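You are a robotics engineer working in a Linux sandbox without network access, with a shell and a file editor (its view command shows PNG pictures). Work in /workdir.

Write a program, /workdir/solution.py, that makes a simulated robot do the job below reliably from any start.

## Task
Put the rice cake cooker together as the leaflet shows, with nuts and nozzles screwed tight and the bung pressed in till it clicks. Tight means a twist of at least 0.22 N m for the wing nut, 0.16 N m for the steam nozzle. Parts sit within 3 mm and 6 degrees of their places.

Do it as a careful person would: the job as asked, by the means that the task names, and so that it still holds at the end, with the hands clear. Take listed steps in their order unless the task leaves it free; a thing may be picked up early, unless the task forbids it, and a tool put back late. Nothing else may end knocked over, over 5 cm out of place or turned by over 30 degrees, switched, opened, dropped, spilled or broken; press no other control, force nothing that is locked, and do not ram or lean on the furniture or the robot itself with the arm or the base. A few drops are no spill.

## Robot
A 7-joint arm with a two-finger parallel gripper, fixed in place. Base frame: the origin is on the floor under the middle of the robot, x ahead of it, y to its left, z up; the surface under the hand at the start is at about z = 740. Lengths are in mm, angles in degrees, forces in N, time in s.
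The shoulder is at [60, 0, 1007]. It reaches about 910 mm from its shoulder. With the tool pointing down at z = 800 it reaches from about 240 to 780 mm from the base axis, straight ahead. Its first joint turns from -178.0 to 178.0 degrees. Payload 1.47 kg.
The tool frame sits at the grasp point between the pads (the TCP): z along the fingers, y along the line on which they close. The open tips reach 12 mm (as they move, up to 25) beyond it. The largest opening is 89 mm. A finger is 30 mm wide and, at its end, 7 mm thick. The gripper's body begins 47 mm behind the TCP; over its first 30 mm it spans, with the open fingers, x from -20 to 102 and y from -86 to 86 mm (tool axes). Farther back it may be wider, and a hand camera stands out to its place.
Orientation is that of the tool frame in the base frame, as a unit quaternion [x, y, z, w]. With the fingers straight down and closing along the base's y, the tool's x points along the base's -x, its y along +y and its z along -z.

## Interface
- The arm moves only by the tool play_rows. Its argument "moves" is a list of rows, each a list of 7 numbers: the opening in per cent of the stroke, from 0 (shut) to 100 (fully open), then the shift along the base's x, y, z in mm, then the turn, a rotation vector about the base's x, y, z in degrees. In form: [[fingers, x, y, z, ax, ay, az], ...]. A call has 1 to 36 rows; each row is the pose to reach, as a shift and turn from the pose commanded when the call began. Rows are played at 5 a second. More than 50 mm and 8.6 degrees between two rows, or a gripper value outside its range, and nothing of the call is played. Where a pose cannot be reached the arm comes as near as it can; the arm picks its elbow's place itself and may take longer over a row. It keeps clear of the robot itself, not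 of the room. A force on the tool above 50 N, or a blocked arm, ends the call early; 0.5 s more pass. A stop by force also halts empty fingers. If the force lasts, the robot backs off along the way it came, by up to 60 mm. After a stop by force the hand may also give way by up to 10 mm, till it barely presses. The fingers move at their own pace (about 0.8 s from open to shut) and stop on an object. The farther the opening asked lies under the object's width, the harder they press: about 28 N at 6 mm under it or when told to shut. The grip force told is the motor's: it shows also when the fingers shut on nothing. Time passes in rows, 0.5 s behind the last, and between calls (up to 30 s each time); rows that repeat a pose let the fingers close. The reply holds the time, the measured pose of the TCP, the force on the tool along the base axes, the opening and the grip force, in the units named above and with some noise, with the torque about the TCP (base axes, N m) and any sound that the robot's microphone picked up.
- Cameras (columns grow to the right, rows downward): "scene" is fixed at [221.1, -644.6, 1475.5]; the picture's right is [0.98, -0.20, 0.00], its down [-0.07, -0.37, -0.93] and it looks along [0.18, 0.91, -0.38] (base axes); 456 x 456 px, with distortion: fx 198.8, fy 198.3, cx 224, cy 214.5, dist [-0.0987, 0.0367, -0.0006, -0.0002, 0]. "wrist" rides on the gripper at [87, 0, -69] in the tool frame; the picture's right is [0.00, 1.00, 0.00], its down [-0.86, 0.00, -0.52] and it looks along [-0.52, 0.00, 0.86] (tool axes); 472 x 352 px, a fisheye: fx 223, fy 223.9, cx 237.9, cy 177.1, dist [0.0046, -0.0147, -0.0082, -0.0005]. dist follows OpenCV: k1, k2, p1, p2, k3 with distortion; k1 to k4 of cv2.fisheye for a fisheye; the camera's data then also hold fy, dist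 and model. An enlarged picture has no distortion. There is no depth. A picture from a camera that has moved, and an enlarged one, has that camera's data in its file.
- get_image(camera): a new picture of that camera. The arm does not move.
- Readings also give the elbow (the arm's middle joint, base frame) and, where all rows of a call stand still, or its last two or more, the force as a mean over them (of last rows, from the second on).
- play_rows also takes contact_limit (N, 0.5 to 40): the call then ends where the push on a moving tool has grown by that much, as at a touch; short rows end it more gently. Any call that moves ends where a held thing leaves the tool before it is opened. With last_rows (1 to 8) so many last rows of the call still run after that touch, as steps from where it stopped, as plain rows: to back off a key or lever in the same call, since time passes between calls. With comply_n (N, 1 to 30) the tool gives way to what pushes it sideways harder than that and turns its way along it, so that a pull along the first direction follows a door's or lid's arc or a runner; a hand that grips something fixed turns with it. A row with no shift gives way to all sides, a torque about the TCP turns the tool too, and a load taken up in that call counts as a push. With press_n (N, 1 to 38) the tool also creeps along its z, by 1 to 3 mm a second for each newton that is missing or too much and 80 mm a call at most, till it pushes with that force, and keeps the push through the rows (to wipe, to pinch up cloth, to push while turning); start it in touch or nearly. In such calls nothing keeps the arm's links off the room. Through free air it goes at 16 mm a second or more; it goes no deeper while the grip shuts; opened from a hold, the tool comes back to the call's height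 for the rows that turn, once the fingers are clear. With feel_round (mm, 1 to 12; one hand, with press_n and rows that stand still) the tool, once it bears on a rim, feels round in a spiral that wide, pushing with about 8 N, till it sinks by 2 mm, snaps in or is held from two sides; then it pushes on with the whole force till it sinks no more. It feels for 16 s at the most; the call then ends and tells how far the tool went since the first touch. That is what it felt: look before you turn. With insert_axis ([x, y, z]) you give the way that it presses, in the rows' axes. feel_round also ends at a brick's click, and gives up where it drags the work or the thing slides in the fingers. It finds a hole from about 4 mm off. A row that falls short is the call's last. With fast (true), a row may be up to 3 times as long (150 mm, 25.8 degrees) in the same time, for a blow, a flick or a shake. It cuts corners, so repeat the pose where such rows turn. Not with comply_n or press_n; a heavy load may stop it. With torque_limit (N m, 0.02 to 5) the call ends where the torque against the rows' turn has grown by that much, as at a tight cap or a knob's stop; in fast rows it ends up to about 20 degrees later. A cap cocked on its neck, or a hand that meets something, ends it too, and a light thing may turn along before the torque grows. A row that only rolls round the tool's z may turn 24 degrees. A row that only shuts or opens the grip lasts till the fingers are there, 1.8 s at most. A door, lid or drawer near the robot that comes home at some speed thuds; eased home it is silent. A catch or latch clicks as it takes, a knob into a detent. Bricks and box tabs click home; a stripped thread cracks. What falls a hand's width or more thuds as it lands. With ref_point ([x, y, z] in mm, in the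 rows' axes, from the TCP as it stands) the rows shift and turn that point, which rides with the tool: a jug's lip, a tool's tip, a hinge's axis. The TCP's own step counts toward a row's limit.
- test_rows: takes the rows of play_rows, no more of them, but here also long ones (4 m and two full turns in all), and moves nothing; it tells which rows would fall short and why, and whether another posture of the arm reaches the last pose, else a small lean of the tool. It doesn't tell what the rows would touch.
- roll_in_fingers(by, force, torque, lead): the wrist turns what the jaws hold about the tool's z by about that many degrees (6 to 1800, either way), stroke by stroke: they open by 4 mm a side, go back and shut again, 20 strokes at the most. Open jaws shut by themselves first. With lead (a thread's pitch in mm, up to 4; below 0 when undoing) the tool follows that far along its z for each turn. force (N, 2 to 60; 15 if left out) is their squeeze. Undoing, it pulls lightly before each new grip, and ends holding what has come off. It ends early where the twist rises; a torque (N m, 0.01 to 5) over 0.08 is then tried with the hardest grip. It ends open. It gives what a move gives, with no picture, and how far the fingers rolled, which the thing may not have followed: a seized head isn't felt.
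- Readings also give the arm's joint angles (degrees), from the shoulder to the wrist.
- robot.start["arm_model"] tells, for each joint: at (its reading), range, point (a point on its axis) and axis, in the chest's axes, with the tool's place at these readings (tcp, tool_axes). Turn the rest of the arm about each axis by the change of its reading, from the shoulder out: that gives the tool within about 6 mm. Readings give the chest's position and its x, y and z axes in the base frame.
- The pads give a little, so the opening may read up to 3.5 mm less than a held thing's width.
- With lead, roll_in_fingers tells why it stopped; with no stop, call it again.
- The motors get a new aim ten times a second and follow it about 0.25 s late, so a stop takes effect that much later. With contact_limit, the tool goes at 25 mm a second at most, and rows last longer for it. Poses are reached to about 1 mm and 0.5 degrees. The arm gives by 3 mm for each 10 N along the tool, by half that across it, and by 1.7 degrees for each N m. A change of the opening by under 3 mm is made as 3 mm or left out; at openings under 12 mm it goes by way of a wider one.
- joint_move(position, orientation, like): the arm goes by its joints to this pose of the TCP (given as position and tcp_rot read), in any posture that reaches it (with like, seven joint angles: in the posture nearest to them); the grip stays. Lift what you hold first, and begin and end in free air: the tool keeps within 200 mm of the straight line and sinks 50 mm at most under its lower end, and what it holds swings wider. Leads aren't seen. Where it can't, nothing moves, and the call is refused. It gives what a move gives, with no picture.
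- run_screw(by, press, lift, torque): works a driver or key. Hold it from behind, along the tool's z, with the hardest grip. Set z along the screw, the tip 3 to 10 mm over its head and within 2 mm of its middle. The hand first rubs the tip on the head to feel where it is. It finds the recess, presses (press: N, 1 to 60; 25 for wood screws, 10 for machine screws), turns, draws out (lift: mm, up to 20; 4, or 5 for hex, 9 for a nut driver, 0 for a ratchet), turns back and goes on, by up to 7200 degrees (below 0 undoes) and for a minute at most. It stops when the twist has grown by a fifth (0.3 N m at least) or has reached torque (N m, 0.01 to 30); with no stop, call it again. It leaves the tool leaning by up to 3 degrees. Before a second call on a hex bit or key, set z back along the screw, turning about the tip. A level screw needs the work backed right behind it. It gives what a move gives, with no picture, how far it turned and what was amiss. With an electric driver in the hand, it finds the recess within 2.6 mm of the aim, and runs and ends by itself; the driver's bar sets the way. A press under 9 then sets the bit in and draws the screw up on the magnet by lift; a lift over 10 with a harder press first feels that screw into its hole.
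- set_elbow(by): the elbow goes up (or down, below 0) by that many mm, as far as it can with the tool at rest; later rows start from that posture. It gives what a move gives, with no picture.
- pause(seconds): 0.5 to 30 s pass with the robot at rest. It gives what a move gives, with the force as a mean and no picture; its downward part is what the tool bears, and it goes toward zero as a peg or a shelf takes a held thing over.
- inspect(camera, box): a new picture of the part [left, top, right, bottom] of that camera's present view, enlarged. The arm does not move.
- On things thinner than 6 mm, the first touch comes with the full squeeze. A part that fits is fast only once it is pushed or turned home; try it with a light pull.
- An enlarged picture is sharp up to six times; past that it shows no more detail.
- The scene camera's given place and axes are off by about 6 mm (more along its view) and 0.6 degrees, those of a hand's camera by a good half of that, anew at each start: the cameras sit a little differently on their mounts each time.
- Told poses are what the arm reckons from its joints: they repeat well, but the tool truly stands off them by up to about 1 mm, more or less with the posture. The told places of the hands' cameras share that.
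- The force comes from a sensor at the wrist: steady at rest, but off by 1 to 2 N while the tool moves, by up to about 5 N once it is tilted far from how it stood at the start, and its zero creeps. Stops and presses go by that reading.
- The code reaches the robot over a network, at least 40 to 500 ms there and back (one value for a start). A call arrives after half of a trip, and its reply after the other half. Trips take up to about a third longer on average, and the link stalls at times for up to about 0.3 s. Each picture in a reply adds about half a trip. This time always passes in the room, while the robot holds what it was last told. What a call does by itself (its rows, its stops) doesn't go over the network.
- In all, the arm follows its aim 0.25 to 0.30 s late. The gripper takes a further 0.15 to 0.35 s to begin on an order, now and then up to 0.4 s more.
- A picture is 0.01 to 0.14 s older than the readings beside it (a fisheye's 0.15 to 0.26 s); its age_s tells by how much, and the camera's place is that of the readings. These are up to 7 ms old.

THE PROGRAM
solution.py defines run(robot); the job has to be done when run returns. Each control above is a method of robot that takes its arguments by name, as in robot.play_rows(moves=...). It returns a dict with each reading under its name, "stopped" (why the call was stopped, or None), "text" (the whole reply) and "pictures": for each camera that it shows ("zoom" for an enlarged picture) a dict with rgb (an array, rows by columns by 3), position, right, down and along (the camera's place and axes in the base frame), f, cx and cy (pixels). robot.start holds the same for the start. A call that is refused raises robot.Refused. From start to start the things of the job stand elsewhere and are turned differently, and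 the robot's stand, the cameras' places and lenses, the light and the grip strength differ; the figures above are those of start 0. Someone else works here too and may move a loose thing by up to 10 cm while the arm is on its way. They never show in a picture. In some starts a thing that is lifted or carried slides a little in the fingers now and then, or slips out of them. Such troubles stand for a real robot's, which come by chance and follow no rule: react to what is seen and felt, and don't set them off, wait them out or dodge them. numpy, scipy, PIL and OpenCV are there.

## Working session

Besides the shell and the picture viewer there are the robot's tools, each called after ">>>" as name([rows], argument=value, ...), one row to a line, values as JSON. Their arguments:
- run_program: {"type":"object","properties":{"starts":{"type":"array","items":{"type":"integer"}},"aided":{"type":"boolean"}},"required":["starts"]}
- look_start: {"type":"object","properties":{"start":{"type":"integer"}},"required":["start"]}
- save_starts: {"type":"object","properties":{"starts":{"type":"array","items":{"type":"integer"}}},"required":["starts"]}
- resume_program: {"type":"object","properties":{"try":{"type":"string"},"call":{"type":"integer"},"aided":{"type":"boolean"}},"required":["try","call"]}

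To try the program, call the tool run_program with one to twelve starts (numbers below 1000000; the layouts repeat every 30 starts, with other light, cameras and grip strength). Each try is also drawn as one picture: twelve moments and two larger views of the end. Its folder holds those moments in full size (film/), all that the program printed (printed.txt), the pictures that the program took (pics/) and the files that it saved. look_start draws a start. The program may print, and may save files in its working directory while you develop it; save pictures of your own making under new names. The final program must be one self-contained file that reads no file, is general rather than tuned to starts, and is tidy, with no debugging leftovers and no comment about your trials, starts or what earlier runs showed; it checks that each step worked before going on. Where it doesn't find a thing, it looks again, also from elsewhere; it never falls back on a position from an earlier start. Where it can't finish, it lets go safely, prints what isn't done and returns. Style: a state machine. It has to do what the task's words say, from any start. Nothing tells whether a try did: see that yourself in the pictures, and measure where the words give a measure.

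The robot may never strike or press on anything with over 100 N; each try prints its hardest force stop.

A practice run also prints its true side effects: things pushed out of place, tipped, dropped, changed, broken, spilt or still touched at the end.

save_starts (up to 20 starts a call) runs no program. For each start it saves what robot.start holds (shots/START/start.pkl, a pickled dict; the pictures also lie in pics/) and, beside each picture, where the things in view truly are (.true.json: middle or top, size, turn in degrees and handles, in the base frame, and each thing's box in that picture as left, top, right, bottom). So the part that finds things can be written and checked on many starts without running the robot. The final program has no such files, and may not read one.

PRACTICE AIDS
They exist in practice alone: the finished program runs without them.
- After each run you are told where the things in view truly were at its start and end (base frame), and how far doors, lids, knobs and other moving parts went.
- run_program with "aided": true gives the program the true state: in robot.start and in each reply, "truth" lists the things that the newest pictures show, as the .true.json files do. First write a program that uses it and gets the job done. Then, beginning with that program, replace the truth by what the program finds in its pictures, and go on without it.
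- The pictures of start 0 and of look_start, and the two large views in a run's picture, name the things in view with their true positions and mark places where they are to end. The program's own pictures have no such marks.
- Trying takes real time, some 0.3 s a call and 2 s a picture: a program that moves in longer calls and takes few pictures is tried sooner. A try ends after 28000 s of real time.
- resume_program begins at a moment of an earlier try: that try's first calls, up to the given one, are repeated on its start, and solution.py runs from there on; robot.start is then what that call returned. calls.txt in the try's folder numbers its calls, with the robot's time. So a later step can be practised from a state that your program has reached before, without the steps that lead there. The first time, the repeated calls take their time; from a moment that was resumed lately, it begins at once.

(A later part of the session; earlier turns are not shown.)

```bash
cd /workdir; cat src/d_arm.py src/e_plan.py
```

```text
# ---------------------------------------------------------------- the arm

class Arm:
    """The robot's controls in terms of poses. It raises Trouble when a move is stopped or a held part is lost."""

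    def __init__(self, robot):
        self.robot, self.kinematics, self.lens = robot, Kinematics(robot.start), Lens(robot.start)
        self.asked, self.held_width = STROKE, None
        self.read(robot.start)

    def read(self, reply):
        self.reply, self.opening, self.joints = reply, reply["gripper_width"], np.array(reply["joint angles"], float)
        self.pose = shift(reply["position"])
        self.pose[:3, :3] = Rotation.from_quat(reply["tcp_rot"]).as_matrix()
        self.force = np.array(reply.get("mean force") or reply["contact_force"], float)
        self.twist = reply["moment"][2]
        if self.held_width and self.opening < max(self.held_width - 8, self.held_width / 2):
            self.held_width = None
            raise Trouble("the part slipped out of the fingers")
        return reply.get("stopped")

    def row(self, offset=(0, 0, 0), rotation=(0, 0, 0)):
        return [float(value) for value in (min(100, 100 * self.asked / STROKE), *offset, *rotation)]

    def play(self, rows, **options):
        """Plays the rows and returns why they were stopped, if they were."""
        return self.read(self.robot.play_rows(moves=rows, **options))

    def rows_through(self, poses, pace):
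        rows, last = [], self.pose
        for pose in poses:
            offset, rotation = place_of(pose) - place_of(last), rotation_between(last, pose)
            count = int(max(np.linalg.norm(offset) / pace, np.linalg.norm(rotation) / 7.5)) + 1
            for share in np.arange(1, count + 1) / count:
                between = turn(rotation, share) @ last
                rows.append(self.row(place_of(last) + offset * share - place_of(self.pose),
                                     rotation_between(self.pose, between)))
            last = pose
        return rows

    def move(self, *poses, pace=35):
        """Goes through free air in straight lines."""
        for pose_run in [poses] if len(self.rows_through(poses, pace)) <= 36 else [[pose] for pose in poses]:
            stopped = self.play(self.rows_through(pose_run, pace)[:36])
            if stopped:
                raise Trouble(f"the arm was stopped: {stopped}")

    def settle(self, goal, within=0.3):
        for _ in range(4):
            if np.linalg.norm(place_of(goal) - place_of(self.pose)) < within and \
                    np.linalg.norm(rotation_between(self.pose, goal)) < within / 2:
                return
            self.move(goal)

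    def feel(self, goal, force=4):
        """Goes slowly toward the goal and returns whether something was touched on the way."""
        stopped = self.play(self.rows_through([goal], 12), contact_limit=force)
        return bool(stopped)

    def swing(self, joints):
        """Goes to these joint angles, by rows along the same way if the robot will not do it by itself."""
        goal = self.kinematics.forward(joints)[0]
        try:
            stopped = self.read(self.robot.joint_move(
                position=place_of(goal).tolist(), orientation=Rotation.from_matrix(goal[:3, :3]).as_quat().tolist(),
                like=joints.tolist()))
        except self.robot.Refused:
            way = [self.kinematics.forward(step)[0] for step in joint_steps(self.joints, joints)[1:]]
            for first in range(0, len(way), 12):
                self.move(*way[first:first + 12])
            return
        if stopped:
            raise Trouble(f"the arm was stopped: {stopped}")

    def open(self, opening):
        self.asked, self.held_width = opening, None
        self.play([self.row()])

    def shut(self, width):
        """Grips, and returns whether the fingers stopped at about that width."""
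        self.asked = 0
        self.play([self.row()] * 2)
        fits = abs(self.opening - width) < 2.5
        self.held_width = self.opening if fits else None
        return fits

    def rest(self):
        self.read(self.robot.pause(seconds=0.5))

    def picture(self, points=None):
        """An enlarged picture of these points, or of the whole view."""
        box = self.lens.box(self.pose, points)
        return Picture(self.robot.inspect(camera="wrist", box=box)["pictures"]["zoom"], self.lens, self.opening)


def joint_steps(start, end):
    return np.linspace(start, end, int(np.abs(end - start).max() / 6) + 2)


# ---------------------------------------------------------------- grasps

# For an upright part: the width between the pads, the opening on the way in, the height of the fingers' ends.
GRIPS = {PLATE: (19.5, 44, 73), RING: (15.3, 30, 1.5), LID: (21.6, 40, 12), NUT: (3.9, 24, 12.5),
         NOZZLE: (26, 42, 3), BUNG: (25.5, 42, 15), TUBE: (30, 48, 80)}
# For a lying part: the width, the opening, and how far from its foot the fingers' lower corner goes.
LYING_GRIPS = {NUT: (39.9, 54, 26), NOZZLE: (26, 42, 26), BUNG: (25.5, 42, 30), TUBE: (30, 48, 104)}
STAND_UP_LEAN = 18
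HOVER = 85


class Grasp:
    """A way to hold a part: the tool's pose in the part's frame, and the widths."""

    def __init__(self, thing, tool, width, opening, cost=0.0):
        self.on_part, self.width, self.opening, self.cost = inverse(thing.pose) @ tool, width, opening, cost


def pinch(point, camera_side, lean, width, inset=None):
    """The tool's pose with its fingers' ends down to point. A lean over 0 raises the camera.

    The plumb line through point crosses the ends inset mm from their lower corner.
    """
    inset = 15 - 10 * min(1, abs(lean) / 20) if inset is None else inset
    pad = np.array([-np.sign(lean) * (15 - inset), 0, finger_reach(width)])
    return tool_pose(point + Z * inset * abs(np.sin(np.radians(lean))), camera_side, lean, camera_side) @ shift(-pad)


def upright_grasps(thing, leans):
    width, opening, height = GRIPS[thing.kind]
    outward = azimuth_of(thing.middle)
    sides = thing.yaw + np.array([90, 270]) if thing.kind is NUT else outward + np.arange(0, 360, 15)
    for side, lean in itertools.product(sides, leans):
        for wall in (-90, 90) if thing.kind is RING else (0,):
            point = place_of(thing.pose) + Z * height + (heading(side + wall) * 77.5 if wall else 0)
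            cost = abs(lean) / 3 + (lean < 0) * 3 + abs(wrap(side - outward)) / 60
            yield Grasp(thing, pinch(point, side, lean, width), width, opening, cost)


def stand_up_grasps(thing):
    """Grasps from over the top end of a lying part, after which a lean of the tool stands it up."""
    width, opening, along = LYING_GRIPS[thing.kind]
    side = bearing(thing.pose[:3, 2])
    point = (place_of(thing.pose) + heading(side) * along) * (1, 1, 0) + Z * (TABLE + 0.8)
    yield Grasp(thing, pinch(point, side, -STAND_UP_LEAN, width, 0), width, opening)


def lying_grasps(thing):
    """Grasps that only serve to shift a lying part."""
    width, opening, _ = LYING_GRIPS[thing.kind]
    height = {NUT: 15.7, NOZZLE: 8, BUNG: 19, TUBE: 55}[thing.kind]
    point = apply(thing.pose, Z * height) * (1, 1, 0) + Z * (TABLE + 0.8)
    for side, lean in itertools.product((0, 180), (0, 15, -15, 30, -30, 45)):
        tool = pinch(point, bearing(thing.pose[:3, 2]) + side, lean, width)
        yield Grasp(thing, tool, width, opening, abs(lean) / 5)


def way_in(tool, slant, height=HOVER):
    """The hover, a pose just short of the tool's, and that pose itself; slanted, the way follows the fingers."""
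    near = shift(Z * 20) @ tool
    return [near @ shift(Z * (20 - height)) if slant else shift(Z * height) @ tool, near, tool]


# ---------------------------------------------------------------- what is where, and where the arm can go

class Scene:
    """The loose parts, the cooker as far as it is built, the leaflet and the table."""

    def __init__(self, kinematics):
        self.kinematics = kinematics
        self.loose, self.cooker, self.leaflet, self.top, self.wood = [], [], None, None, None

    @property
    def drum(self):
        return self.cooker[0]

    def things(self, but=()):
        return [thing for thing in self.cooker + self.loose if thing not in but]

    def backdrop(self, but=()):
        """All that is not bare table in a picture, but for these things."""
        return self.things(but) + [Floor(self.top)] + [self.leaflet] * (self.leaflet is not None)

    def room(self, but=()):
        return Room(self, self.things(but))


class Room:
    """A fixed set of obstacles against which poses and ways of the arm are tried."""

    def __init__(self, scene, things):
        self.scene, self.kinematics = scene, scene.kinematics
        self.posts = np.vstack([[0, 0, 1, 0, 1], *(thing.posts() for thing in things)])

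    def distances(self, points):
        low, high = points.min(0) - 120, points.max(0) + 120
        posts = self.posts[(self.posts[:, 4] > low[2]) & ((self.posts[:, :2] + self.posts[:, 2:3] > low[:2]) &
                                                          (self.posts[:, :2] - self.posts[:, 2:3] < high[:2])).all(1)]
        aside = np.hypot(points[:, :1] - posts[:, 0], points[:, 1:2] - posts[:, 1]) - posts[:, 2]
        gaps = np.maximum(aside, points[:, 2:] - posts[:, 4]).min(axis=1, initial=120)
        return gaps if self.scene.leaflet is None else np.minimum(gaps, self.scene.leaflet.distances(points) - 12)

    def gap(self, tool, opening, load=None):
        """The least distance from the hand, and from points that ride with it, to any obstacle."""
        hand = hand_points(opening)
        points = apply(tool, hand if load is None else np.vstack([hand, load]))
        return min(self.distances(points).min(), apply(tool, hand[hand[:, 2] < -40])[:, 2].min() - TABLE)

    def arm_gap(self, joints):
        tool, points, _ = self.kinematics.forward(joints)
        centres = np.vstack([np.linspace(points[3], points[5], 6), apply(tool, [Z * -170, Z * -205, Z * -240])])
        return min(self.distances(centres).min(), centres[:, 2].min() - TABLE) - 52

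    def gap_along(self, poses, opening, load=None):
        """The least gap on straight lines through the poses; below 0 if one of them is out of reach."""
        gap = min(self.gap(shift((place_of(b) - place_of(a)) * share) @ a, opening, load)
                  for a, b in zip(poses, poses[1:] + poses[-1:]) for share in (0, 0.5))
        for pose in (poses[0], poses[-1]) if gap > 0 else ():
            outward = heading(azimuth_of(place_of(pose)))
            joints = self.kinematics.solve(shift(outward * 6) @ pose)
            gap = -1 if joints is None else min(gap, self.arm_gap(joints))
        return gap

    def route(self, joints, goal, opening, load=None):
        """Joint angles to pass on a free way from these ones to the goal."""
        start, end = self.kinematics.forward(joints)[0], self.kinematics.solve(goal)
        if end is None:
            raise Trouble("a pose is out of reach")

        def gap(step):
            tool = self.kinematics.forward(step)[0]
            lowest = apply(tool, Z * 25 if load is None else np.vstack([Z * 25, load])).reshape(-1, 3)[:, 2].min()
            return min(self.gap(tool, opening, load), self.arm_gap(step), lowest - TABLE)

        def raised(pose, height):
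            for inward in range(0, 240, 20):
                above = self.kinematics.solve(shift(Z * height - heading(azimuth_of(place_of(pose))) * inward) @ pose)
                if above is not None:
                    return [above]
            return []

        def legs(a, b):
            """Splits a swing that bulges far from the straight line."""
            ends = [place_of(self.kinematics.forward(step)[0]) for step in (a, (a + b) / 2, b)]
            bulge = ends[1] - (ends[0] + ends[2]) / 2
            straight = np.linalg.norm(bulge) < 150 and ends[1][2] > min(ends[0][2], ends[2][2]) - 25
            return [b] if straight else legs(a, (a + b) / 2) + legs((a + b) / 2, b)

        wanted, best = min(25, gap(joints) - 1, gap(end) - 1), (-np.inf, None)
        for first, last in ((0, 0), (70, 0), (0, 70), (70, 70), (150, 70), (70, 150), (150, 150), (240, 240)):
            stops = [joints, *(raised(start, first) if first else ()), *(raised(goal, last) if last else ()), end]
            least = min(gap(step) for a, b in zip(stops, stops[1:]) for step in joint_steps(a, b))
            best = max(best, (least, stops), key=lambda pair: pair[0])
            if least >= wanted:
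                break
        if best[0] < min(wanted, 5):
            raise Trouble("there is no free way for the arm")
        return [stop for a, b in zip(best[1], best[1][1:]) for stop in legs(a, b)]


def load_points(kind, grasp):
    return apply(inverse(grasp.on_part), kind.points)


def pick_ways(scene, thing, grasps):
    """The grasps that can be made, the best first, each with its way in."""
    room, found = scene.room([thing]), []
    for grasp in grasps:
        for slant in (True, False) if abs(grasp.on_part[2, 2]) < 0.99 else (False,):
            way = way_in(thing.pose @ grasp.on_part, slant)
            gap = room.gap_along(way, grasp.opening)
            if gap > 3 and room.gap_along(way[:2], grasp.width, load_points(thing.kind, grasp)) > 3:
                found.append((grasp.cost - min(gap, 24) / 3, grasp, slant))
                break
    return [(grasp, slant) for _, grasp, slant in sorted(found, key=lambda entry: entry[0])]


def free_spots(scene, thing, room):
    """Places on bare table for the thing, the roomiest first."""
    border = cv2.distanceTransform(scene.top, cv2.DIST_L2, 5) * TABLE_GRID.cell
    spots = np.array([polar(azimuth, radius, TABLE) for azimuth in range(-150, 151, 4) for radius in range(380, 690, 30)])
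    cells = np.round(TABLE_GRID.cells(spots)).astype(int).clip(0, np.array(TABLE_GRID.size) - 1)
    size = np.linalg.norm(thing.kind.points[:, :2], axis=1).max()
    spots = spots[border[cells[:, 1], cells[:, 0]] > size + 60]
    gaps = np.array([room.distances(spot[None])[0] for spot in spots]) - size
    merit = np.minimum(gaps, 110) - np.linalg.norm(spots - thing.middle, axis=1) / 25
    return [spots[k] for k in np.argsort(-merit) if gaps[k] > 45 and flat(spots[k] - thing.middle) > 60]


def set_down(scene, thing, grasp, stand_up, useful):
    """The tool's pose that sets the thing down on free table so that useful(thing) holds, and how it will rest."""
    room = scene.room([thing])
    load, middle = load_points(thing.kind, grasp), apply(inverse(grasp.on_part), thing.kind.middle)
    upright = angle_between(grasp.on_part[:3, 2], -Z)
    for spot in free_spots(scene, thing, room)[:120]:
        outward = azimuth_of(spot)
        if stand_up:
            lean = upright if thing.kind is TUBE else 62
            tools = [tool_pose(spot, outward + side, lean, outward + side) for side in (0, 25, -25)]
        else:
            held = turn(Z, -bearing((thing.pose @ grasp.on_part)[:3, 1]) - 90) @ thing.pose @ grasp.on_part
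            tools = [turn(Z, outward + side) @ held for side in (0, 60, -60, 120, -120)]
        for tool in tools:
            tool = shift((spot - apply(tool, middle)) * (1, 1, 0) + Z * (TABLE - apply(tool, load)[:, 2].min())) @ tool
            if room.gap_along(way_in(tool, False), grasp.opening + 4) < (6 if stand_up else 12):
                continue
            pose = tool @ inverse(grasp.on_part)
            after = Thing(thing.kind, thing.kind.resting(spot, bearing(pose[:3, 1]) - 90) if stand_up else pose)
            before, thing.pose = thing.pose, after.pose
            good = useful(thing)
            thing.pose = before
            if good:
                return tool, after.pose
    return None
```

```bash
cd /workdir; cat tmp/t6.py tmp/ld.py tmp/t1.py
```

```text
exec(open('/workdir/tmp/t1.py').read().split("if __name__")[0])
for f in('d_arm','e_plan'): exec(open(f'/workdir/src/{f}.py').read())
import os
def scene_of(s):
    st=pickle.load(open(f'/workdir/shots/{s}/start.pkl','rb'));sc=Scene(Kinematics(st))
    f=f'/workdir/data/scene{s}.pkl'
    if not os.path.exists(f):
        d,lens,PP=pics(s,('survey2','drum'));P=PP['survey2'];D=PP['drum']
        top,wood=table_top(P);_,p=find_disc(P,DRUM,TABLE,[],top);t=Thing(DRUM,DRUM.resting(p))
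        V=D+best_views(P,t.middle+Z*40,[],3)
        for rr in((14,9,6),(6,4,2.5,1.5,1)):
            match_yaw(D,[t]);fit_edges(V,[t],[],ON_TABLE,rr,calibrate=True)
        top,wood=table_top(P);L=find_leaflet(P);others=[L,t];things=[t];DEBUG.clear()
        for k in(RING,PLATE,LID):
            _,p=find_disc(P,k,TABLE,others,top);t=Thing(k,k.resting(p))
            if k.period: match_yaw(best_views(P,t.middle,[],3),[t])
            others.append(t);things.append(t)
        for k in(TUBE,NOZZLE,BUNG,NUT):
            if k is NOZZLE: others.append(Floor(top))
            F=find_small(P,k,COUNTS[k],others,top);others+=F;things+=F
        print(s,[int(flat(err(t,d['truth'])[0])) for t in things],[(k.name[-4:],[round(x[1],2) for x in DEBUG if x[0]==k.name]) for k in(TUBE,NOZZLE,BUNG,NUT)])
        pickle.dump((top,wood,L.pose,[(t.kind.name,t.pose) for t in things]),open(f,'wb'))
    sc.top,sc.wood,L,T=pickle.load(open(f,'rb'));sc.leaflet=Leaflet(L);K={k.name:k for k in COUNTS}
    T=[Thing(K[n],p) for n,p in T];sc.cooker=T[:1];sc.loose=T[1:]
    return sc
if __name__=='__main__':
  for s in map(int,sys.argv[1:]): scene_of(s)
import pickle,glob,cv2,numpy as np
def load(s):
    f=[x for r in('028','029','030') for x in glob.glob(f'/workdir/runs/{r}_start{s}/log.pkl')][0]
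    d=pickle.load(open(f,'rb'));T={}
    for l in d['log']:
        l['pic']['rgb']=cv2.imdecode(l['pic']['rgb'],1)
        for t in l['reply'].get('truth',[]): T[(t['name'],tuple(np.round(np.array(t['centre'])/1000,1)),t['yaw']//20)]=t
    TT=[]
    for l in d['log']:
        for t in l['reply'].get('truth',[]):
            if not any(u['name']==t['name'] and np.linalg.norm(np.subtract(u['centre'],t['centre']))<12 for u in TT): TT.append(t)
    d['truth']=TT
    return d
def grid(ims,cols):
    ims=list(ims);h=max(i.shape[0] for i in ims);w=max(i.shape[1] for i in ims)
    ims=[cv2.copyMakeBorder(i,0,h-i.shape[0],0,w-i.shape[1],cv2.BORDER_CONSTANT) for i in ims]
    while len(ims)%cols: ims.append(np.zeros_like(ims[0]))
    return np.vstack([np.hstack(ims[r:r+cols]) for r in range(0,len(ims),cols)])
import sys,time;sys.path.insert(0,'/workdir/tmp')
from ld import *
for f in('a_geom','b_parts','c_vision'): exec(open(f'/workdir/src/{f}.py').read())
DEBUG=[]
NAMES={'cooker drum':DRUM,'splash plate':PLATE,'sealing ring':RING,'cooker lid':LID,'bamboo tube':TUBE,'wing nut':NUT,'steam nozzle':NOZZLE,'filler bung':BUNG}
def toolof(r):
    T=shift(r['position']);T[:3,:3]=Rotation.from_quat(r['tcp_rot']).as_matrix();return T
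def pics(s,tag):
    d=load(s);st=pickle.load(open(f'/workdir/shots/{s}/start.pkl','rb'));lens=Lens(st)
    last=None;P={}
    for l in d['log']:
        if 'position' in l['reply']: last=l['reply']
        if l['tag'] in tag: P.setdefault(l['tag'],[]).append(Picture(l['pic'],lens,88.8))
    return d,lens,P
def err(t,truth):
    c=t.middle if t.kind is not DRUM else apply(t.pose,[-3.2,0,60])
    u=min([u for u in truth if NAMES.get(u['name']) is t.kind],key=lambda u:np.linalg.norm(c-u['centre']))
    return np.round(c-u['centre'],1),round(wrap(t.yaw-u['yaw']+(90 if t.kind is NUT else 0),t.kind.period),1) if t.kind.period else None,round(t.tilt-u['tilt'])
if __name__=='__main__':
  for s in map(int,sys.argv[1:]):
    t0=time.time();d,lens,P=pics(s,('survey2',));P=P['survey2'];DEBUG.clear()
    top,wood=table_top(P);L=find_leaflet(P);others=[L] if L else []
    u=[t for t in d['truth'] if t['name']=='cooker leaflet']
    out=[f'{s}: leaflet '+(str(np.round(apply(L.pose,[0,96.5,133])[:2]-u[0]['centre'][:2]))+' %d'%(bearing(L.pose[:3,0])-u[0]['yaw']) if u and L else str(L is not None))]
    things=[]
    for k in(DRUM,RING,PLATE,LID):
        sc,p=find_disc(P,k,TABLE,others,top);t=Thing(k,k.resting(p))
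        V=best_views(P,t.middle,[],3)
        if k.period: match_yaw(V,[t])
        others.append(t);things.append(t);e=err(t,d['truth']);out.append('%s %.2f %.0f %s'%(k.name[:4],sc,flat(e[0]),e[1]))
    for k in(TUBE,NOZZLE,BUNG,NUT):
        if k is NOZZLE: others.append(Floor(top))
        F=find_small(P,k,COUNTS[k],others,top);others+=F
        out.append(k.name[-4:]+' '+str([(round(flat(err(t,d['truth'])[0])),)+((err(t,d['truth'])[2],) if abs(err(t,d['truth'])[2])>3 else ()) for t in F]).replace(',)','').replace('(','')+str([round(x[1],2) for x in DEBUG if x[0]==k.name]))
    print(' | '.join(out),'%.1fs'%(time.time()-t0))
```

```bash
cd /workdir; cat dev/base0.py; cat dev/c1.py; ls data runs/027_start0 runs/028_start0; cat runs/027_start0/printed.txt | head -40
```

```text
import numpy as np, cv2, pickle
from scipy.spatial.transform import Rotation as Rot
def unit(v):
    v=np.asarray(v,float); return v/np.linalg.norm(v)
def rv(axis,deg): return Rot.from_rotvec(unit(axis)*np.radians(deg)).as_matrix()
DOWN=np.diag([-1.,1,-1])
def down(yaw,pitch=0):
    return rv([0,0,1],yaw)@DOWN@rv([0,1,0],pitch)
CAMP=np.array([87.,0,-69])
class Arm:
    def __init__(s,robot):
        s.r=robot; s.take(robot.start); s.g=100 if s.w>85 else 0
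    def take(s,r):
        if 'position' in r:
            s.p=np.array(r['position'],float); s.R=Rot.from_quat(r['tcp_rot']).as_matrix(); s.w=r['gripper_width']; s.q=r['joint angles']; s.last=r
        if r.get('truth'): s.truth=r['truth']
        return r
    def rows(s,p,R,g,step=45,astep=8):
        d=np.asarray(p,float)-s.p; w=np.degrees(Rot.from_matrix(R@s.R.T).as_rotvec())
        n=max(1,int(np.ceil(max(np.linalg.norm(d)/step,np.linalg.norm(w)/astep))))
        return [[g,*(d*k/n),*(w*k/n)] for k in range(1,n+1)]
    def play(s,rows,**kw):
        r=s.take(s.r.play_rows(moves=[[float(x) for x in row] for row in rows],**kw))
        if r['stopped']: print('   stopped:',r['stopped'])
        return r
    def go(s,p=None,R=None,g=None,step=45,astep=8,**kw):
        p=s.p if p is None else np.asarray(p,float); R=s.R if R is None else R
        if g is not None: s.g=g
        while True:
            rows=s.rows(p,R,s.g,step,astep)
            r=s.play(rows[:36],**kw)
            if len(rows)<=36 or r['stopped']: return r
    def grip(s,g):
        s.g=g; return s.play([[g,0,0,0,0,0,0]]*2)
    def show(s,tag=''):
        r=s.last
        print(tag,'t',r['time'],'p',r['position'],'w',r['gripper_width'],r['grip_force'],'F',r['contact_force'],r.get('mean force'),'M',r['moment'],'q',r['joint angles'],{k:v for k,v in r.items() if k not in('text','time','position','tcp_rot','gripper_width','grip_force','contact_force','mean force','moment','joint angles','truth','pictures','elbow','chest position','chest axes','stopped','arm_model',"joints allow a turn about the tool's z of")})
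    def things(s,name): return [t for t in s.truth if t['name']==name]
    def zoom(s,z,c=(238,177)):
        h=236/z
        return s.take(s.r.inspect(camera='wrist',box=[int(c[0]-h),int(c[1]-h),int(c[0]+h),int(c[1]+h)]))
    def pic(s): return s.take(s.r.get_image(camera='wrist'))
    def view(s,target,dist,yaw,pitch=-31.2):
        R=down(yaw,-pitch)
        al=R@np.array([-.5174,0,.8558])
        p=np.asarray(target,float)-al*dist-R@CAMP
        return s.go(p,R)
class Kin:
    def __init__(s,start):
        m=start['arm_model']; o=np.array(start['chest position'],float)
        s.q0=np.array(m['at']); s.rng=np.array(m['range']); s.pt=np.array(m['point'])+o; s.ax=np.array([unit(a) for a in m['axis']])
        s.tcp=np.array(m['tcp'])+o; s.R0=Rot.from_matrix(np.array(m['tool_axes']).T).as_matrix()
    def fk(s,q):
        R=np.eye(3); t=np.zeros(3); P=[];A=[]
        for i in range(7):
            P.append(R@s.pt[i]+t); A.append(R@s.ax[i])
            r=cv2.Rodrigues(s.ax[i]*np.radians(q[i]-s.q0[i]))[0]
            t=t+R@(s.pt[i]-r@s.pt[i]); R=R@r
        return R@s.tcp+t,R@s.R0,np.array(P),np.array(A)
    def ik(s,p,R,seed):
        q=np.array(seed,float)
        for it in range(60):
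            t,Rq,P,A=s.fk(q)
            e=np.r_[(p-t)/300,cv2.Rodrigues(R@Rq.T)[0].ravel()]
            if np.linalg.norm(e)<1e-3 and it>8: return q
            J=np.vstack([np.cross(A,t-P).T/300,A.T])
            Ji=J.T@np.linalg.inv(J@J.T+1e-4*np.eye(6))
            n=np.zeros(7); n[2]=-np.radians(q[2])*0.5
            d=Ji@e+(np.eye(7)-Ji@J)@n*(it<30)
            d*=min(1,0.4/np.abs(d).max())
            q=q+np.degrees(d); q[[4,6]]=(q[[4,6]]+180)%360-180
            q=np.clip(q,s.rng[:,0]-[0,0,0,0,9,0,9],s.rng[:,1]+[0,0,0,0,9,0,9])
        return None
    def solve(s,p,R):
        az=np.degrees(np.arctan2(p[1],p[0]-60))
        return s.ik(np.asarray(p,float),R,[az,10,0,70,0,60,0])
def jmove(a,p,R):
    q=a.kin.solve(p,R)
    kw={} if q is None else {'like':[float(x) for x in q]}
    try: r=a.take(a.r.joint_move(position=[float(x) for x in p],orientation=[float(x) for x in Rot.from_matrix(R).as_quat()],**kw))
    except a.r.Refused as e:
        print('REFUSED',e,q); return None
    a.show('jm %s'%(None if q is None else np.round(q)))
    return r
def jview(a,target,dist,yaw,pitch=-31.2):
    R=down(yaw,-pitch); al=R@np.array([-.5174,0,.8558])
    return jmove(a,np.asarray(target,float)-al*dist-R@CAMP,R)
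def proj(pic,X):
    d=np.atleast_2d(X)-pic['position']; x=d@pic['right']; y=d@pic['down']; z=d@pic['along']
    fy=pic.get('fy',pic['f']); k=pic.get('dist')
    if pic.get('model')=='fisheye':
        r=np.hypot(x,y)+1e-9; t=np.arctan2(r,z); t2=t*t
        s=t*(1+t2*(k[0]+t2*(k[1]+t2*(k[2]+t2*k[3]))))/r
    elif k is not None:
        r2=(x*x+y*y)/z**2; s=(1+k[0]*r2+k[1]*r2*r2)/z
    else: s=1/z
    return np.c_[pic['cx']+pic['f']*x*s,pic['cy']+fy*y*s]
def zoomat(a,cam,X,half):
    pic={k:np.array(v) if isinstance(v,list) else v for k,v in S0['pictures'][cam].items()}; pic['rgb']=np.zeros((352,472) if cam=='wrist' else (456,456))
    if cam=='wrist':
        p0=np.array(S0['position']); R0=Rot.from_quat(S0['tcp_rot']).as_matrix(); D=a.R@R0.T
        for k in('right','down','along'): pic[k]=D@pic[k]
        pic['position']=a.p+D@(pic['position']-p0)
    u=proj(pic,X)[0]
    return a.take(a.r.inspect(camera=cam,box=[max(0,int(u[0]-half)),max(0,int(u[1]-half)),min(pic['rgb'].shape[1],int(u[0]+half)),min(pic['rgb'].shape[0],int(u[1]+half))]))
def tilt(az,lean,yawrel=180):
    # tool leans its tip toward azimuth az; camera outward (up) for yawrel 180
    return rv([-np.sin(np.radians(az)),np.cos(np.radians(az)),0],-lean)@down(az+yawrel)
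def azim(p): return np.degrees(np.arctan2(p[1],p[0]-60))
def pct(w): return float(np.clip(w/0.888,0,100))
def tip(w):
    s=(w/2+ (35.465-44.4)+0)  # placeholder
    return np.interp(w,[0,20,40,60,88.8],[25,24.3,22.5,19.5,12])
def szoom(a,X,half=38): return zoomat(a,'scene',X,half)
def wzoom(a,X,half=38): return zoomat(a,'wrist',X,half)
def tr(a,*names):
    for n in names:
        for t in a.things(n): print('     T',n,t['centre'],t['yaw'],t['tilt'])
S0={'arm_model': {'at': [34.48, -0.83, 0.94, 93.03, -0.01, 87.8, -144.66], 'range': [[-175.0, 175.0], [-116.0, 118.0], [-175.0, 175.0], [-3.0, 181.0], [-175.0, 175.0], [-95.0, 178.0], [-175.0, 175.0]], 'point': [[60.0, 0.0, 0.0], [60.0, 0.0, 0.0], [56.5, -2.4, 293.0], [99.3, 28.0, 293.7], [380.6, 228.1, 358.1], [380.6, 228.1, 358.1], [442.6, 272.1, 261.1]], 'axis': [[0.0, 0.0, 1.0], [-0.5661, 0.8243, 0.0], [-0.012, -0.0082, 0.9999], [-0.5796, 0.8149, -0.0002], [0.8143, 0.5791, -0.0383], [-0.5796, 0.8149, -0.0005], [0.0003, -0.0003, -1.0]], 'slides': [False, False, False, False, False, False, False], 'tcp': [442.6, 272.1, 111.3], 'tool_axes': [[-1.0, -0.0014, -0.0003], [-0.0014, 1.0, -0.0003], [0.0003, -0.0003, -1.0]]}, 'chest position': [0.1, 0.0, 1006.9], 'position': [442.9, 272.0, 1118.3], 'tcp_rot': [-0.001, 1.0, 0.0, 0.0], 'pictures': {'scene': {'position': [221.1, -644.6, 1475.5], 'right': [0.9801, -0.1984, 0.0], 'down': [-0.0747, -0.3691, -0.9264], 'along': [0.1838, 0.908, -0.3766], 'f': 198.8, 'cx': 224.0, 'cy': 214.5, 'fy': 198.3, 'dist': [-0.0987, 0.0367, -0.0006, -0.0002, 0.0], 'model': 'radial', 'age_s': 0.035}, 'wrist': {'position': [356.2, 271.8, 1187.4], 'right': [-0.0006, 1.0, 0.0002], 'down': [0.8558, 0.0005, 0.5174], 'along': [0.5174, 0.0004, -0.8558], 'f': 223.0, 'cx': 237.9, 'cy': 177.1, 'fy': 223.9, 'dist':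 [0.0046, -0.0147, -0.0082, -0.0005], 'model': 'fisheye', 'age_s': 0.225}}}
Z=np.array([0,0,1.])
def hz(az): return np.array([np.cos(np.radians(az)),np.sin(np.radians(az)),0])
def lying_R(az,th):
    u=hz(az); c,s=np.cos(np.radians(th)),np.sin(np.radians(th))
    x=u*c-Z*s; z=-Z*c-u*s
    return np.c_[x,np.cross(z,x),z]

import pickle
def run(robot):
    kin=Kinematics(robot.start); log=[]
    st={'r':robot.start}
    def jm(T):
        q=kin.solve(T)
        if q is None: print('no ik',T[:3,3]); return False
        try: r=robot.joint_move(position=[float(x) for x in T[:3,3]],orientation=[float(x) for x in Rotation.from_matrix(T[:3,:3]).as_quat()],like=[float(x) for x in q])
        except robot.Refused as e:
            print('REFUSED',e,np.round(q),st['r']['joint angles']); return False
        st['r']=r
        return True
    def keep(tag,r):
        for c,p in r['pictures'].items():
            p=dict(p); p['rgb']=cv2.imencode('.png',p['rgb'])[1]
            log.append(dict(tag=tag,pic=p,reply={k:v for k,v in r.items() if k not in('pictures','text')}))
        return r
    az0=azimuth_of(np.array(robot.start['position']))
    azs=[-70,-35,0,35,70,105]
    if az0>17: azs=azs[::-1]
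    jm(tool_pose(polar(az0,480,1126),az0,31,az0))
    drum=None
    for az in azs:
        jm(tool_pose(polar(az,480,1126),az,31,az))
        r=keep('survey',robot.get_image(camera='wrist'))
        keep('survey2',robot.inspect(camera='wrist',box=[88,10,388,310]))
        for t in r['truth']:
            if t['name']=='cooker drum': drum=np.array(t['centre'],float)
    drum[2]=840; az=azimuth_of(drum)
    for side,lean,dist in((0,31,230),(80,0,230),(-80,0,230),(150,0,300)):
        for extra in (0,10,20):
            T=tool_pose(drum,az+side,lean+extra,az)
            T=T@shift(-(np.array([87,0,-69])+dist*np.array([-.5174,0,.8558])))
            if kin.solve(T) is not None: break
        if jm(T):
            h=int(223*np.arctan(130/dist))
            keep('drum',robot.inspect(camera='wrist',box=[238-h,177-h,238+h,177+h]))
    pickle.dump(dict(log=log,start={k:v for k,v in robot.start.items() if k!='pictures'}),open('log.pkl','wb'))
data:
scene0.pkl
scene1.pkl
scene10.pkl
scene11.pkl
scene12.pkl
scene13.pkl
scene14.pkl
scene15.pkl
scene16.pkl
scene17.pkl
scene18.pkl
scene19.pkl
scene2.pkl
scene3.pkl
scene4.pkl
scene5.pkl
scene6.pkl
scene7.pkl
scene8.pkl
scene9.pkl

runs/027_start0:
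calls.txt
film
film.png
pics
printed.txt
solution.py

runs/028_start0:
calls.txt
film
film.png
log.pkl
pics
printed.txt
solution.py
slow 3 358.6 [466.8, 364.1, 890.9] 3.9 [-0.3, 0.1, 0.7] [0.01, 0.0, 0.07] 41.0 [([467.0, 363.0, 863.0], 41.0)] [([533.0, 437.0, 869.0], -42.0, 4)] None
slow 6 359.7 [466.8, 364.1, 890.9] 3.9 [0.0, -0.1, 0.4] [0.0, -0.01, 0.07] 38.1 [([467.0, 363.0, 863.0], 38.0)] [([533.0, 437.0, 869.0], -42.0, 4)] None
slow 9 360.8 [466.9, 364.1, 890.9] 3.9 [0.2, -0.5, 0.4] [0.01, 0.0, 0.06] 34.8 [([467.0, 363.0, 863.0], 35.0)] [([533.0, 437.0, 869.0], -42.0, 4)] None
slow 12 361.9 [466.9, 364.1, 890.9] 3.9 [0.1, -0.4, 0.5] [0.02, 0.01, 0.07] 31.9 [([467.0, 363.0, 863.0], 32.0)] [([533.0, 437.0, 869.0], -42.0, 4)] None
slow 15 363.0 [465.9, 365.3, 891.2] 4.5 [-1.3, 1.4, 0.4] [0.06, 0.04, 0.4] 29.5 [([466.0, 364.0, 863.0], 30.0)] [([533.0, 437.0, 869.0], -43.0, 4)] None
slow 18 364.1 [466.0, 364.9, 891.2] 4.5 [-1.8, 1.8, 0.5] [0.07, 0.04, 0.3] 26.6 [([466.0, 364.0, 863.0], 27.0)] [([537.0, 433.0, 869.0], -46.0, 4)] None
slow 21 365.2 [466.5, 364.3, 891.2] 4.5 [-1.0, 1.9, 0.7] [0.04, -0.01, 0.25] 23.4 [([467.0, 364.0, 863.0], 24.0)] [([542.0, 428.0, 869.0], -50.0, 4)] None
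slow 24 366.3 [465.6, 365.4, 891.1] 4.5 [-1.2, 2.6, 0.8] [0.01, 0.01, 0.29] 20.2 [([466.0, 365.0, 863.0], 21.0)] [([544.0, 425.0, 869.0], -53.0, 4)] None
slow 27 367.4 [465.4, 365.8, 891.1] 4.5 [0.7, 4.1, 0.4] [0.07, 0.07, 0.42] 17.7 [([466.0, 365.0, 863.0], 18.0)] [([547.0, 422.0, 869.0], -55.0, 4)] None
```

View /workdir/start0/pics/000_scene.png

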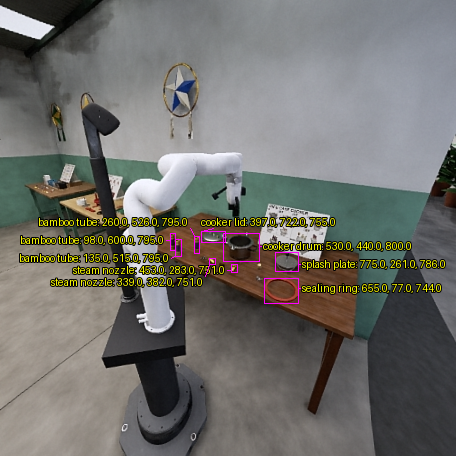

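```bash
cd /workdir; for f in e5 e16 e19 e20 e21 e22; do echo "## $f"; cat dev/$f.py; done
```

```text
## e5
def run(robot):
    a=Arm(robot); a.kin=Kin(S0)
    D=np.array([532.45,438.67,0]); Da=-41.14
    a.grip(pct(40)); a.go(a.p+[0,0,100]); tr(a,'cooker lid')
    # nut
    az=-16-90; u=hz(az); G=np.array([291.5,427,748.5])+u*4.2
    R=lying_R(az,17); g=np.array([2.5,0,24-5.0]); p=G-R@g
    a.g=pct(56); jmove(a,p+[0,0,200],R); a.go(p+[0,0,30]); a.go(p+[0,0,8]); wzoom(a,G,45); a.go(p,contact_limit=3); a.show('at'); a.grip(0); a.show('grip'); wzoom(a,G,45)
    a.go(p+[0,0,200]); wzoom(a,a.p+a.R@g,45); tr(a,'wing nut')
    S=np.array([720,130,757.]); R2=tilt(azim(S),62); p=S-R2@g
    jmove(a,p+[0,0,120],R2); a.go(p+[0,0,15]); a.go(p-[0,0,4],contact_limit=3); a.show('set'); print(p); szoom(a,S,25); wzoom(a,S,45); tr(a,'wing nut')
    a.grip(pct(56)); wzoom(a,S,45); a.go(p+[0,0,120]); a.pic(); tr(a,'wing nut')
    # nozzle
    az=-58; u=hz(az); ax=u*np.cos(.2)-Z*np.sin(.2); B=np.array([339,382,750.])-ax*20; B[2]=752.7
    R=lying_R(az,19); A=B+u*26; A[2]=740.5; p=A-R@[15,0,25]; g=R.T@(B-p); print('g',g)
    a.g=pct(42); jmove(a,p+[0,0,200],R); a.go(p+[0,0,30]); a.go(p+[0,0,8]); wzoom(a,B,45); a.go(p,contact_limit=3); a.show('at'); a.grip(0); a.show('grip'); wzoom(a,B,45)
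    a.go(p+[0,0,200]); wzoom(a,a.p+a.R@g,45); tr(a,'steam nozzle')
    S=np.array([690,60,744.6]); R2=tilt(azim(S),62); p=S-R2@g
    jmove(a,p+[0,0,120],R2); a.go(p+[0,0,15]); a.go(p-[0,0,4],contact_limit=3); a.show('set'); print(p); szoom(a,S,25); wzoom(a,S,45); tr(a,'steam nozzle')
    a.grip(pct(42)); wzoom(a,S,45); a.go(p+[0,0,120]); a.pic(); tr(a,'steam nozzle')
## e16
import time
def run(robot):
    a=Arm(robot); a.kin=Kin(S0); a.g=pct(39)
    a.grip(pct(39)); a.go(a.p+[0,0,120])
    N=np.array([260,526,0.]); R=down(azim(N)+180)
    a.g=pct(50); jmove(a,N+[0,0,1000],R); a.go(N+[0,0,890],R); a.go(N+[0,0,890],R); wzoom(a,N+[0,0,830],60); a.go(N+[0,0,845],R,contact_limit=4); a.grip(0); a.show('grip'); a.pic()
    a.go(N+[0,0,1040]); tr(a,'bamboo tube')
    T=np.array([532.6,438,0]); R=down(-47+180)
    a.go(T+[0,0,1040],R); a.go(T+[0,0,1022],R); a.go(T+[0,0,1022],R); a.pic(); wzoom(a,T+[0,0,911],25); szoom(a,T+[0,0,900],18); tr(a,'bamboo tube','steam nozzle')
    a.go(T+[0,0,975],R,contact_limit=3); a.show('touch'); wzoom(a,T+[0,0,900],25); szoom(a,T+[0,0,900],18); tr(a,'bamboo tube')
    for f in (6,12,18):
        r=a.play([[0,0,0,0,0,0,0]]*8,press_n=f,comply_n=2); a.show('push'); szoom(a,T+[0,0,900],18); tr(a,'bamboo tube')
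    a.play([[0,0,0,0,0,0,0]]*8,press_n=2); a.show('ease')
    a.grip(pct(44)); a.go(a.p+[0,0,40]); a.pic(); szoom(a,T+[0,0,920],24); tr(a,'bamboo tube','cooker drum')
## e19
import time
def run(robot):
    a=Arm(robot); a.kin=Kin(S0); a.g=0
    def sh(tag): r=a.last; print(tag,r['time'],r['position'],r['gripper_width'],r.get('mean force') or r['contact_force'],r['moment'],round(np.degrees(np.arctan2(a.R[1,0],a.R[0,0])),1),[(t['centre'],t['yaw']) for t in a.things('wing nut') if np.hypot(*(a.p[:2]-t['centre'][:2]))<30],[(x['centre'],x['yaw'],x['tilt']) for x in a.things('cooker lid')],r.get('heard'))
    p1,R1=a.p.copy(),a.R.copy()
    o=pct(46)
    a.grip(pct(20)); a.go(a.p+[0,0,50])
    N=np.array([436.2,331.8,0]); R=down(87+180+0)
    jmove(a,N+[0,0,940],R); a.go(N+[0,0,891.5],R,contact_limit=3); a.grip(0); a.pic(); sh('grip')
    for k in range(4):
        r=a.play([[0,0,0,-.625*(i+1)/18,0,0,-10*(i+1)] for i in range(18)],torque_limit=.15); sh('turn')
        if r['stopped']: break
        a.play([[o,0,0,0,0,0,0]]+[[o,0,0,0,0,0,22.5*(i+1)] for i in range(8)]+[[o,0,0,0,0,0,180]]+[[0,0,0,0,0,0,180]]); sh('regrip')
    for k in range(24):
        r=a.play([[0,0,0,0,0,0,-3]]); sh('slow')
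        if abs(r['moment'][2])>.4: break
    a.pic(); szoom(a,a.p-[0,0,30],22)
    a.grip(pct(20)); a.go(a.p+[0,0,50]); jmove(a,p1+[0,0,40],R1); a.go(p1,R1,contact_limit=3); a.grip(0); a.pic(); sh('grip')
    for k in range(12):
        r=a.play([[0,0,0,0,0,0,-1.5]]); sh('slow')
## e20
import time
def run(robot):
    a=Arm(robot); a.kin=Kin(S0); a.g=30
    def sh(tag): r=a.last; print(tag,r['time'],r['position'],r['gripper_width'],r.get('mean force') or r['contact_force'],r['moment'],round(np.degrees(np.arctan2(a.R[1,0],a.R[0,0])),1),[(t['centre'],t['yaw']) for t in a.things('wing nut') if np.hypot(*(a.p[:2]-t['centre'][:2]))<30],[(x['centre'],x['yaw'],x['tilt']) for x in a.things('cooker drum')],r.get('heard'))
    D=np.array([532.45,438.67,0]); Da=-41.14
    az=125-90; u=hz(az); G=np.array([570,175,748.5])+u*4.2
    R=lying_R(az,17); g=np.array([2.5,0,24-5.0]); p=G-R@g
    a.grip(pct(56)); jmove(a,p+[0,0,200],R); a.go(p+[0,0,30]); a.go(p+[0,0,8]); a.go(p,contact_limit=3); a.show('at'); a.grip(0); a.show('grip')
    a.go(p+[0,0,200])
    S=np.array([700,80,757.]); R2=tilt(azim(S),62); p=S-R2@g
    jmove(a,p+[0,0,150],tilt(azim(S),20)); jmove(a,p+[0,0,120],R2); a.go(p+[0,0,15]); a.go(p-[0,0,4],contact_limit=3); a.show('set')
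    a.grip(pct(56)); a.go(p+[0,0,120]); a.pic(); tr(a,'wing nut')
    t=[t for t in a.things('wing nut') if t['tilt']<10][0]
    N=np.array([*t['centre'][:2],0])
    R=down(t['yaw']+(0 if np.cos(np.radians(t['yaw']-azim(N)))<0 else 180))
    a.go(a.p+[0,0,60]); jmove(a,N+[0,0,920],tilt(azim(N),20)); jmove(a,N+[0,0,900],R); a.grip(pct(24)); a.go(N+[0,0,800],R); a.go(N+[0,0,777.5],R); a.grip(0); a.show('grip')
    a.go(N+[0,0,960]); tr(a,'wing nut'); a.pic()
    T=D+rv([0,0,1],Da)@[0,-100,0]; R=down(azim(T)+180+90)
    jmove(a,T+[0,0,930],R); a.go(T+[0,0,903],R); a.go(T+[0,0,903],R); wzoom(a,T+[0,0,862],40); tr(a,'wing nut','cooker drum'); a.show()
    a.go(a.p-[0,0,12],contact_limit=3); sh('touch')
    o=pct(46)
    for k in range(16):
        r=a.play([[0,0,0,-.625*(i+1)/9,0,0,-20*(i+1)] for i in range(9)],torque_limit=.1); sh('turn')
        if r['stopped']: break
        a.play([[o,0,0,0,0,0,0]]+[[o,0,0,0,0,0,22.5*(i+1)] for i in range(8)]+[[o,0,0,0,0,0,180]]+[[0,0,0,0,0,0,180]])
    for k in range(24):
        r=a.play([[0,0,0,0,0,0,-3]]); sh('slow')
        if abs(r['moment'][2])>.32: break
    a.pic(); szoom(a,a.p-[0,0,30],22)
## e21
import time
def run(robot):
    a=Arm(robot); a.kin=Kin(S0); a.g=30
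    def sh(tag): r=a.last; print(tag,r['time'],r['position'],r['gripper_width'],r.get('mean force') or r['contact_force'],r['moment'],round(np.degrees(np.arctan2(a.R[1,0],a.R[0,0])),1),[(t['centre'],t['yaw']) for t in a.things('wing nut') if np.hypot(*(a.p[:2]-t['centre'][:2]))<30],[(x['centre'],x['yaw'],x['tilt']) for x in a.things('cooker lid')],r.get('heard'))
    D=np.array([532.45,438.67,0]); Da=-41.14
    a.grip(pct(40)); a.go(a.p+[0,0,100])
    az=125-90; u=hz(az); G=np.array([570,175,748.5])+u*4.2
    R=lying_R(az,17); g=np.array([2.5,0,24-5.0]); p=G-R@g
    a.grip(pct(56)); jmove(a,p+[0,0,200],R); a.go(p+[0,0,30]); a.go(p+[0,0,8]); a.go(p,contact_limit=3); a.show('at'); a.grip(0); a.show('grip')
    a.go(p+[0,0,200])
    S=np.array([700,80,757.]); R2=tilt(azim(S),62); p=S-R2@g
    jmove(a,p+[0,0,150],tilt(azim(S),20)); jmove(a,p+[0,0,120],R2); a.go(p+[0,0,15]); a.go(p-[0,0,4],contact_limit=3); a.show('set')
    a.grip(pct(56)); a.go(p+[0,0,120]); a.pic(); tr(a,'wing nut')
    t=[t for t in a.things('wing nut') if t['tilt']<10][0]
    N=np.array([*t['centre'][:2],0])
    R=down(t['yaw']+(0 if np.cos(np.radians(t['yaw']-azim(N)))<0 else 180))
    a.go(a.p+[0,0,60]); jmove(a,N+[0,0,920],tilt(azim(N),20)); jmove(a,N+[0,0,900],R); a.grip(pct(24)); a.go(N+[0,0,800],R); a.go(N+[0,0,777.5],R); a.grip(0); a.show('grip')
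    a.go(N+[0,0,960]); tr(a,'wing nut'); a.pic()
    T=D+rv([0,0,1],Da)@[0,-100,0]; R=down(azim(T)+180+90)
    jmove(a,T+[0,0,930],R); a.go(T+[0,0,903],R); a.go(T+[0,0,903],R); wzoom(a,T+[0,0,862],40); tr(a,'wing nut','cooker drum'); a.show()
    a.go(a.p-[0,0,12],contact_limit=3); sh('touch')
    o=pct(46)
    for k in range(10):
        r=a.play([[0,0,0,-.625*(i+1)/9,0,0,-20*(i+1)] for i in range(9)],torque_limit=.1); sh('turn')
        if r['stopped']: break
        a.play([[o,0,0,0,0,0,0]]+[[o,0,0,0,0,0,22.5*(i+1)] for i in range(8)]+[[o,0,0,0,0,0,180]]+[[0,0,0,0,0,0,180]])
    for k in range(34):
        r=a.play([[0,0,0,-.03,0,0,-8]]); sh('slow %d'%(1808+8*k))
        if abs(r['moment'][2])>.36: break
    a.pic(); szoom(a,a.p-[0,0,30],22)
## e22
import time
def run(robot):
    a=Arm(robot); a.kin=Kin(S0); a.g=0
    def sh(tag): r=a.last; print(tag,r['time'],r['position'],r['gripper_width'],r.get('mean force') or r['contact_force'],r['moment'],round(np.degrees(np.arctan2(a.R[1,0],a.R[0,0])),1),[(t['centre'],t['yaw']) for t in a.things('wing nut') if np.hypot(*(a.p[:2]-t['centre'][:2]))<30],[(x['centre'],x['yaw'],x['tilt']) for x in a.things('cooker lid')],r.get('heard'))
    o=pct(46)
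    a.play([[o,0,0,0,0,0,0]]+[[o,0,0,0,0,0,22.5*(i+1)] for i in range(8)]+[[o,0,0,0,0,0,180]]+[[0,0,0,0,0,0,180]]); a.pic()
    for k in range(30):
        r=a.play([[0,0,0,-.01,0,0,-3]]); sh('slow %d'%(3+3*k))
        if abs(r['moment'][2])>.4: break
    a.pic(); szoom(a,a.p-[0,0,30],22)
```

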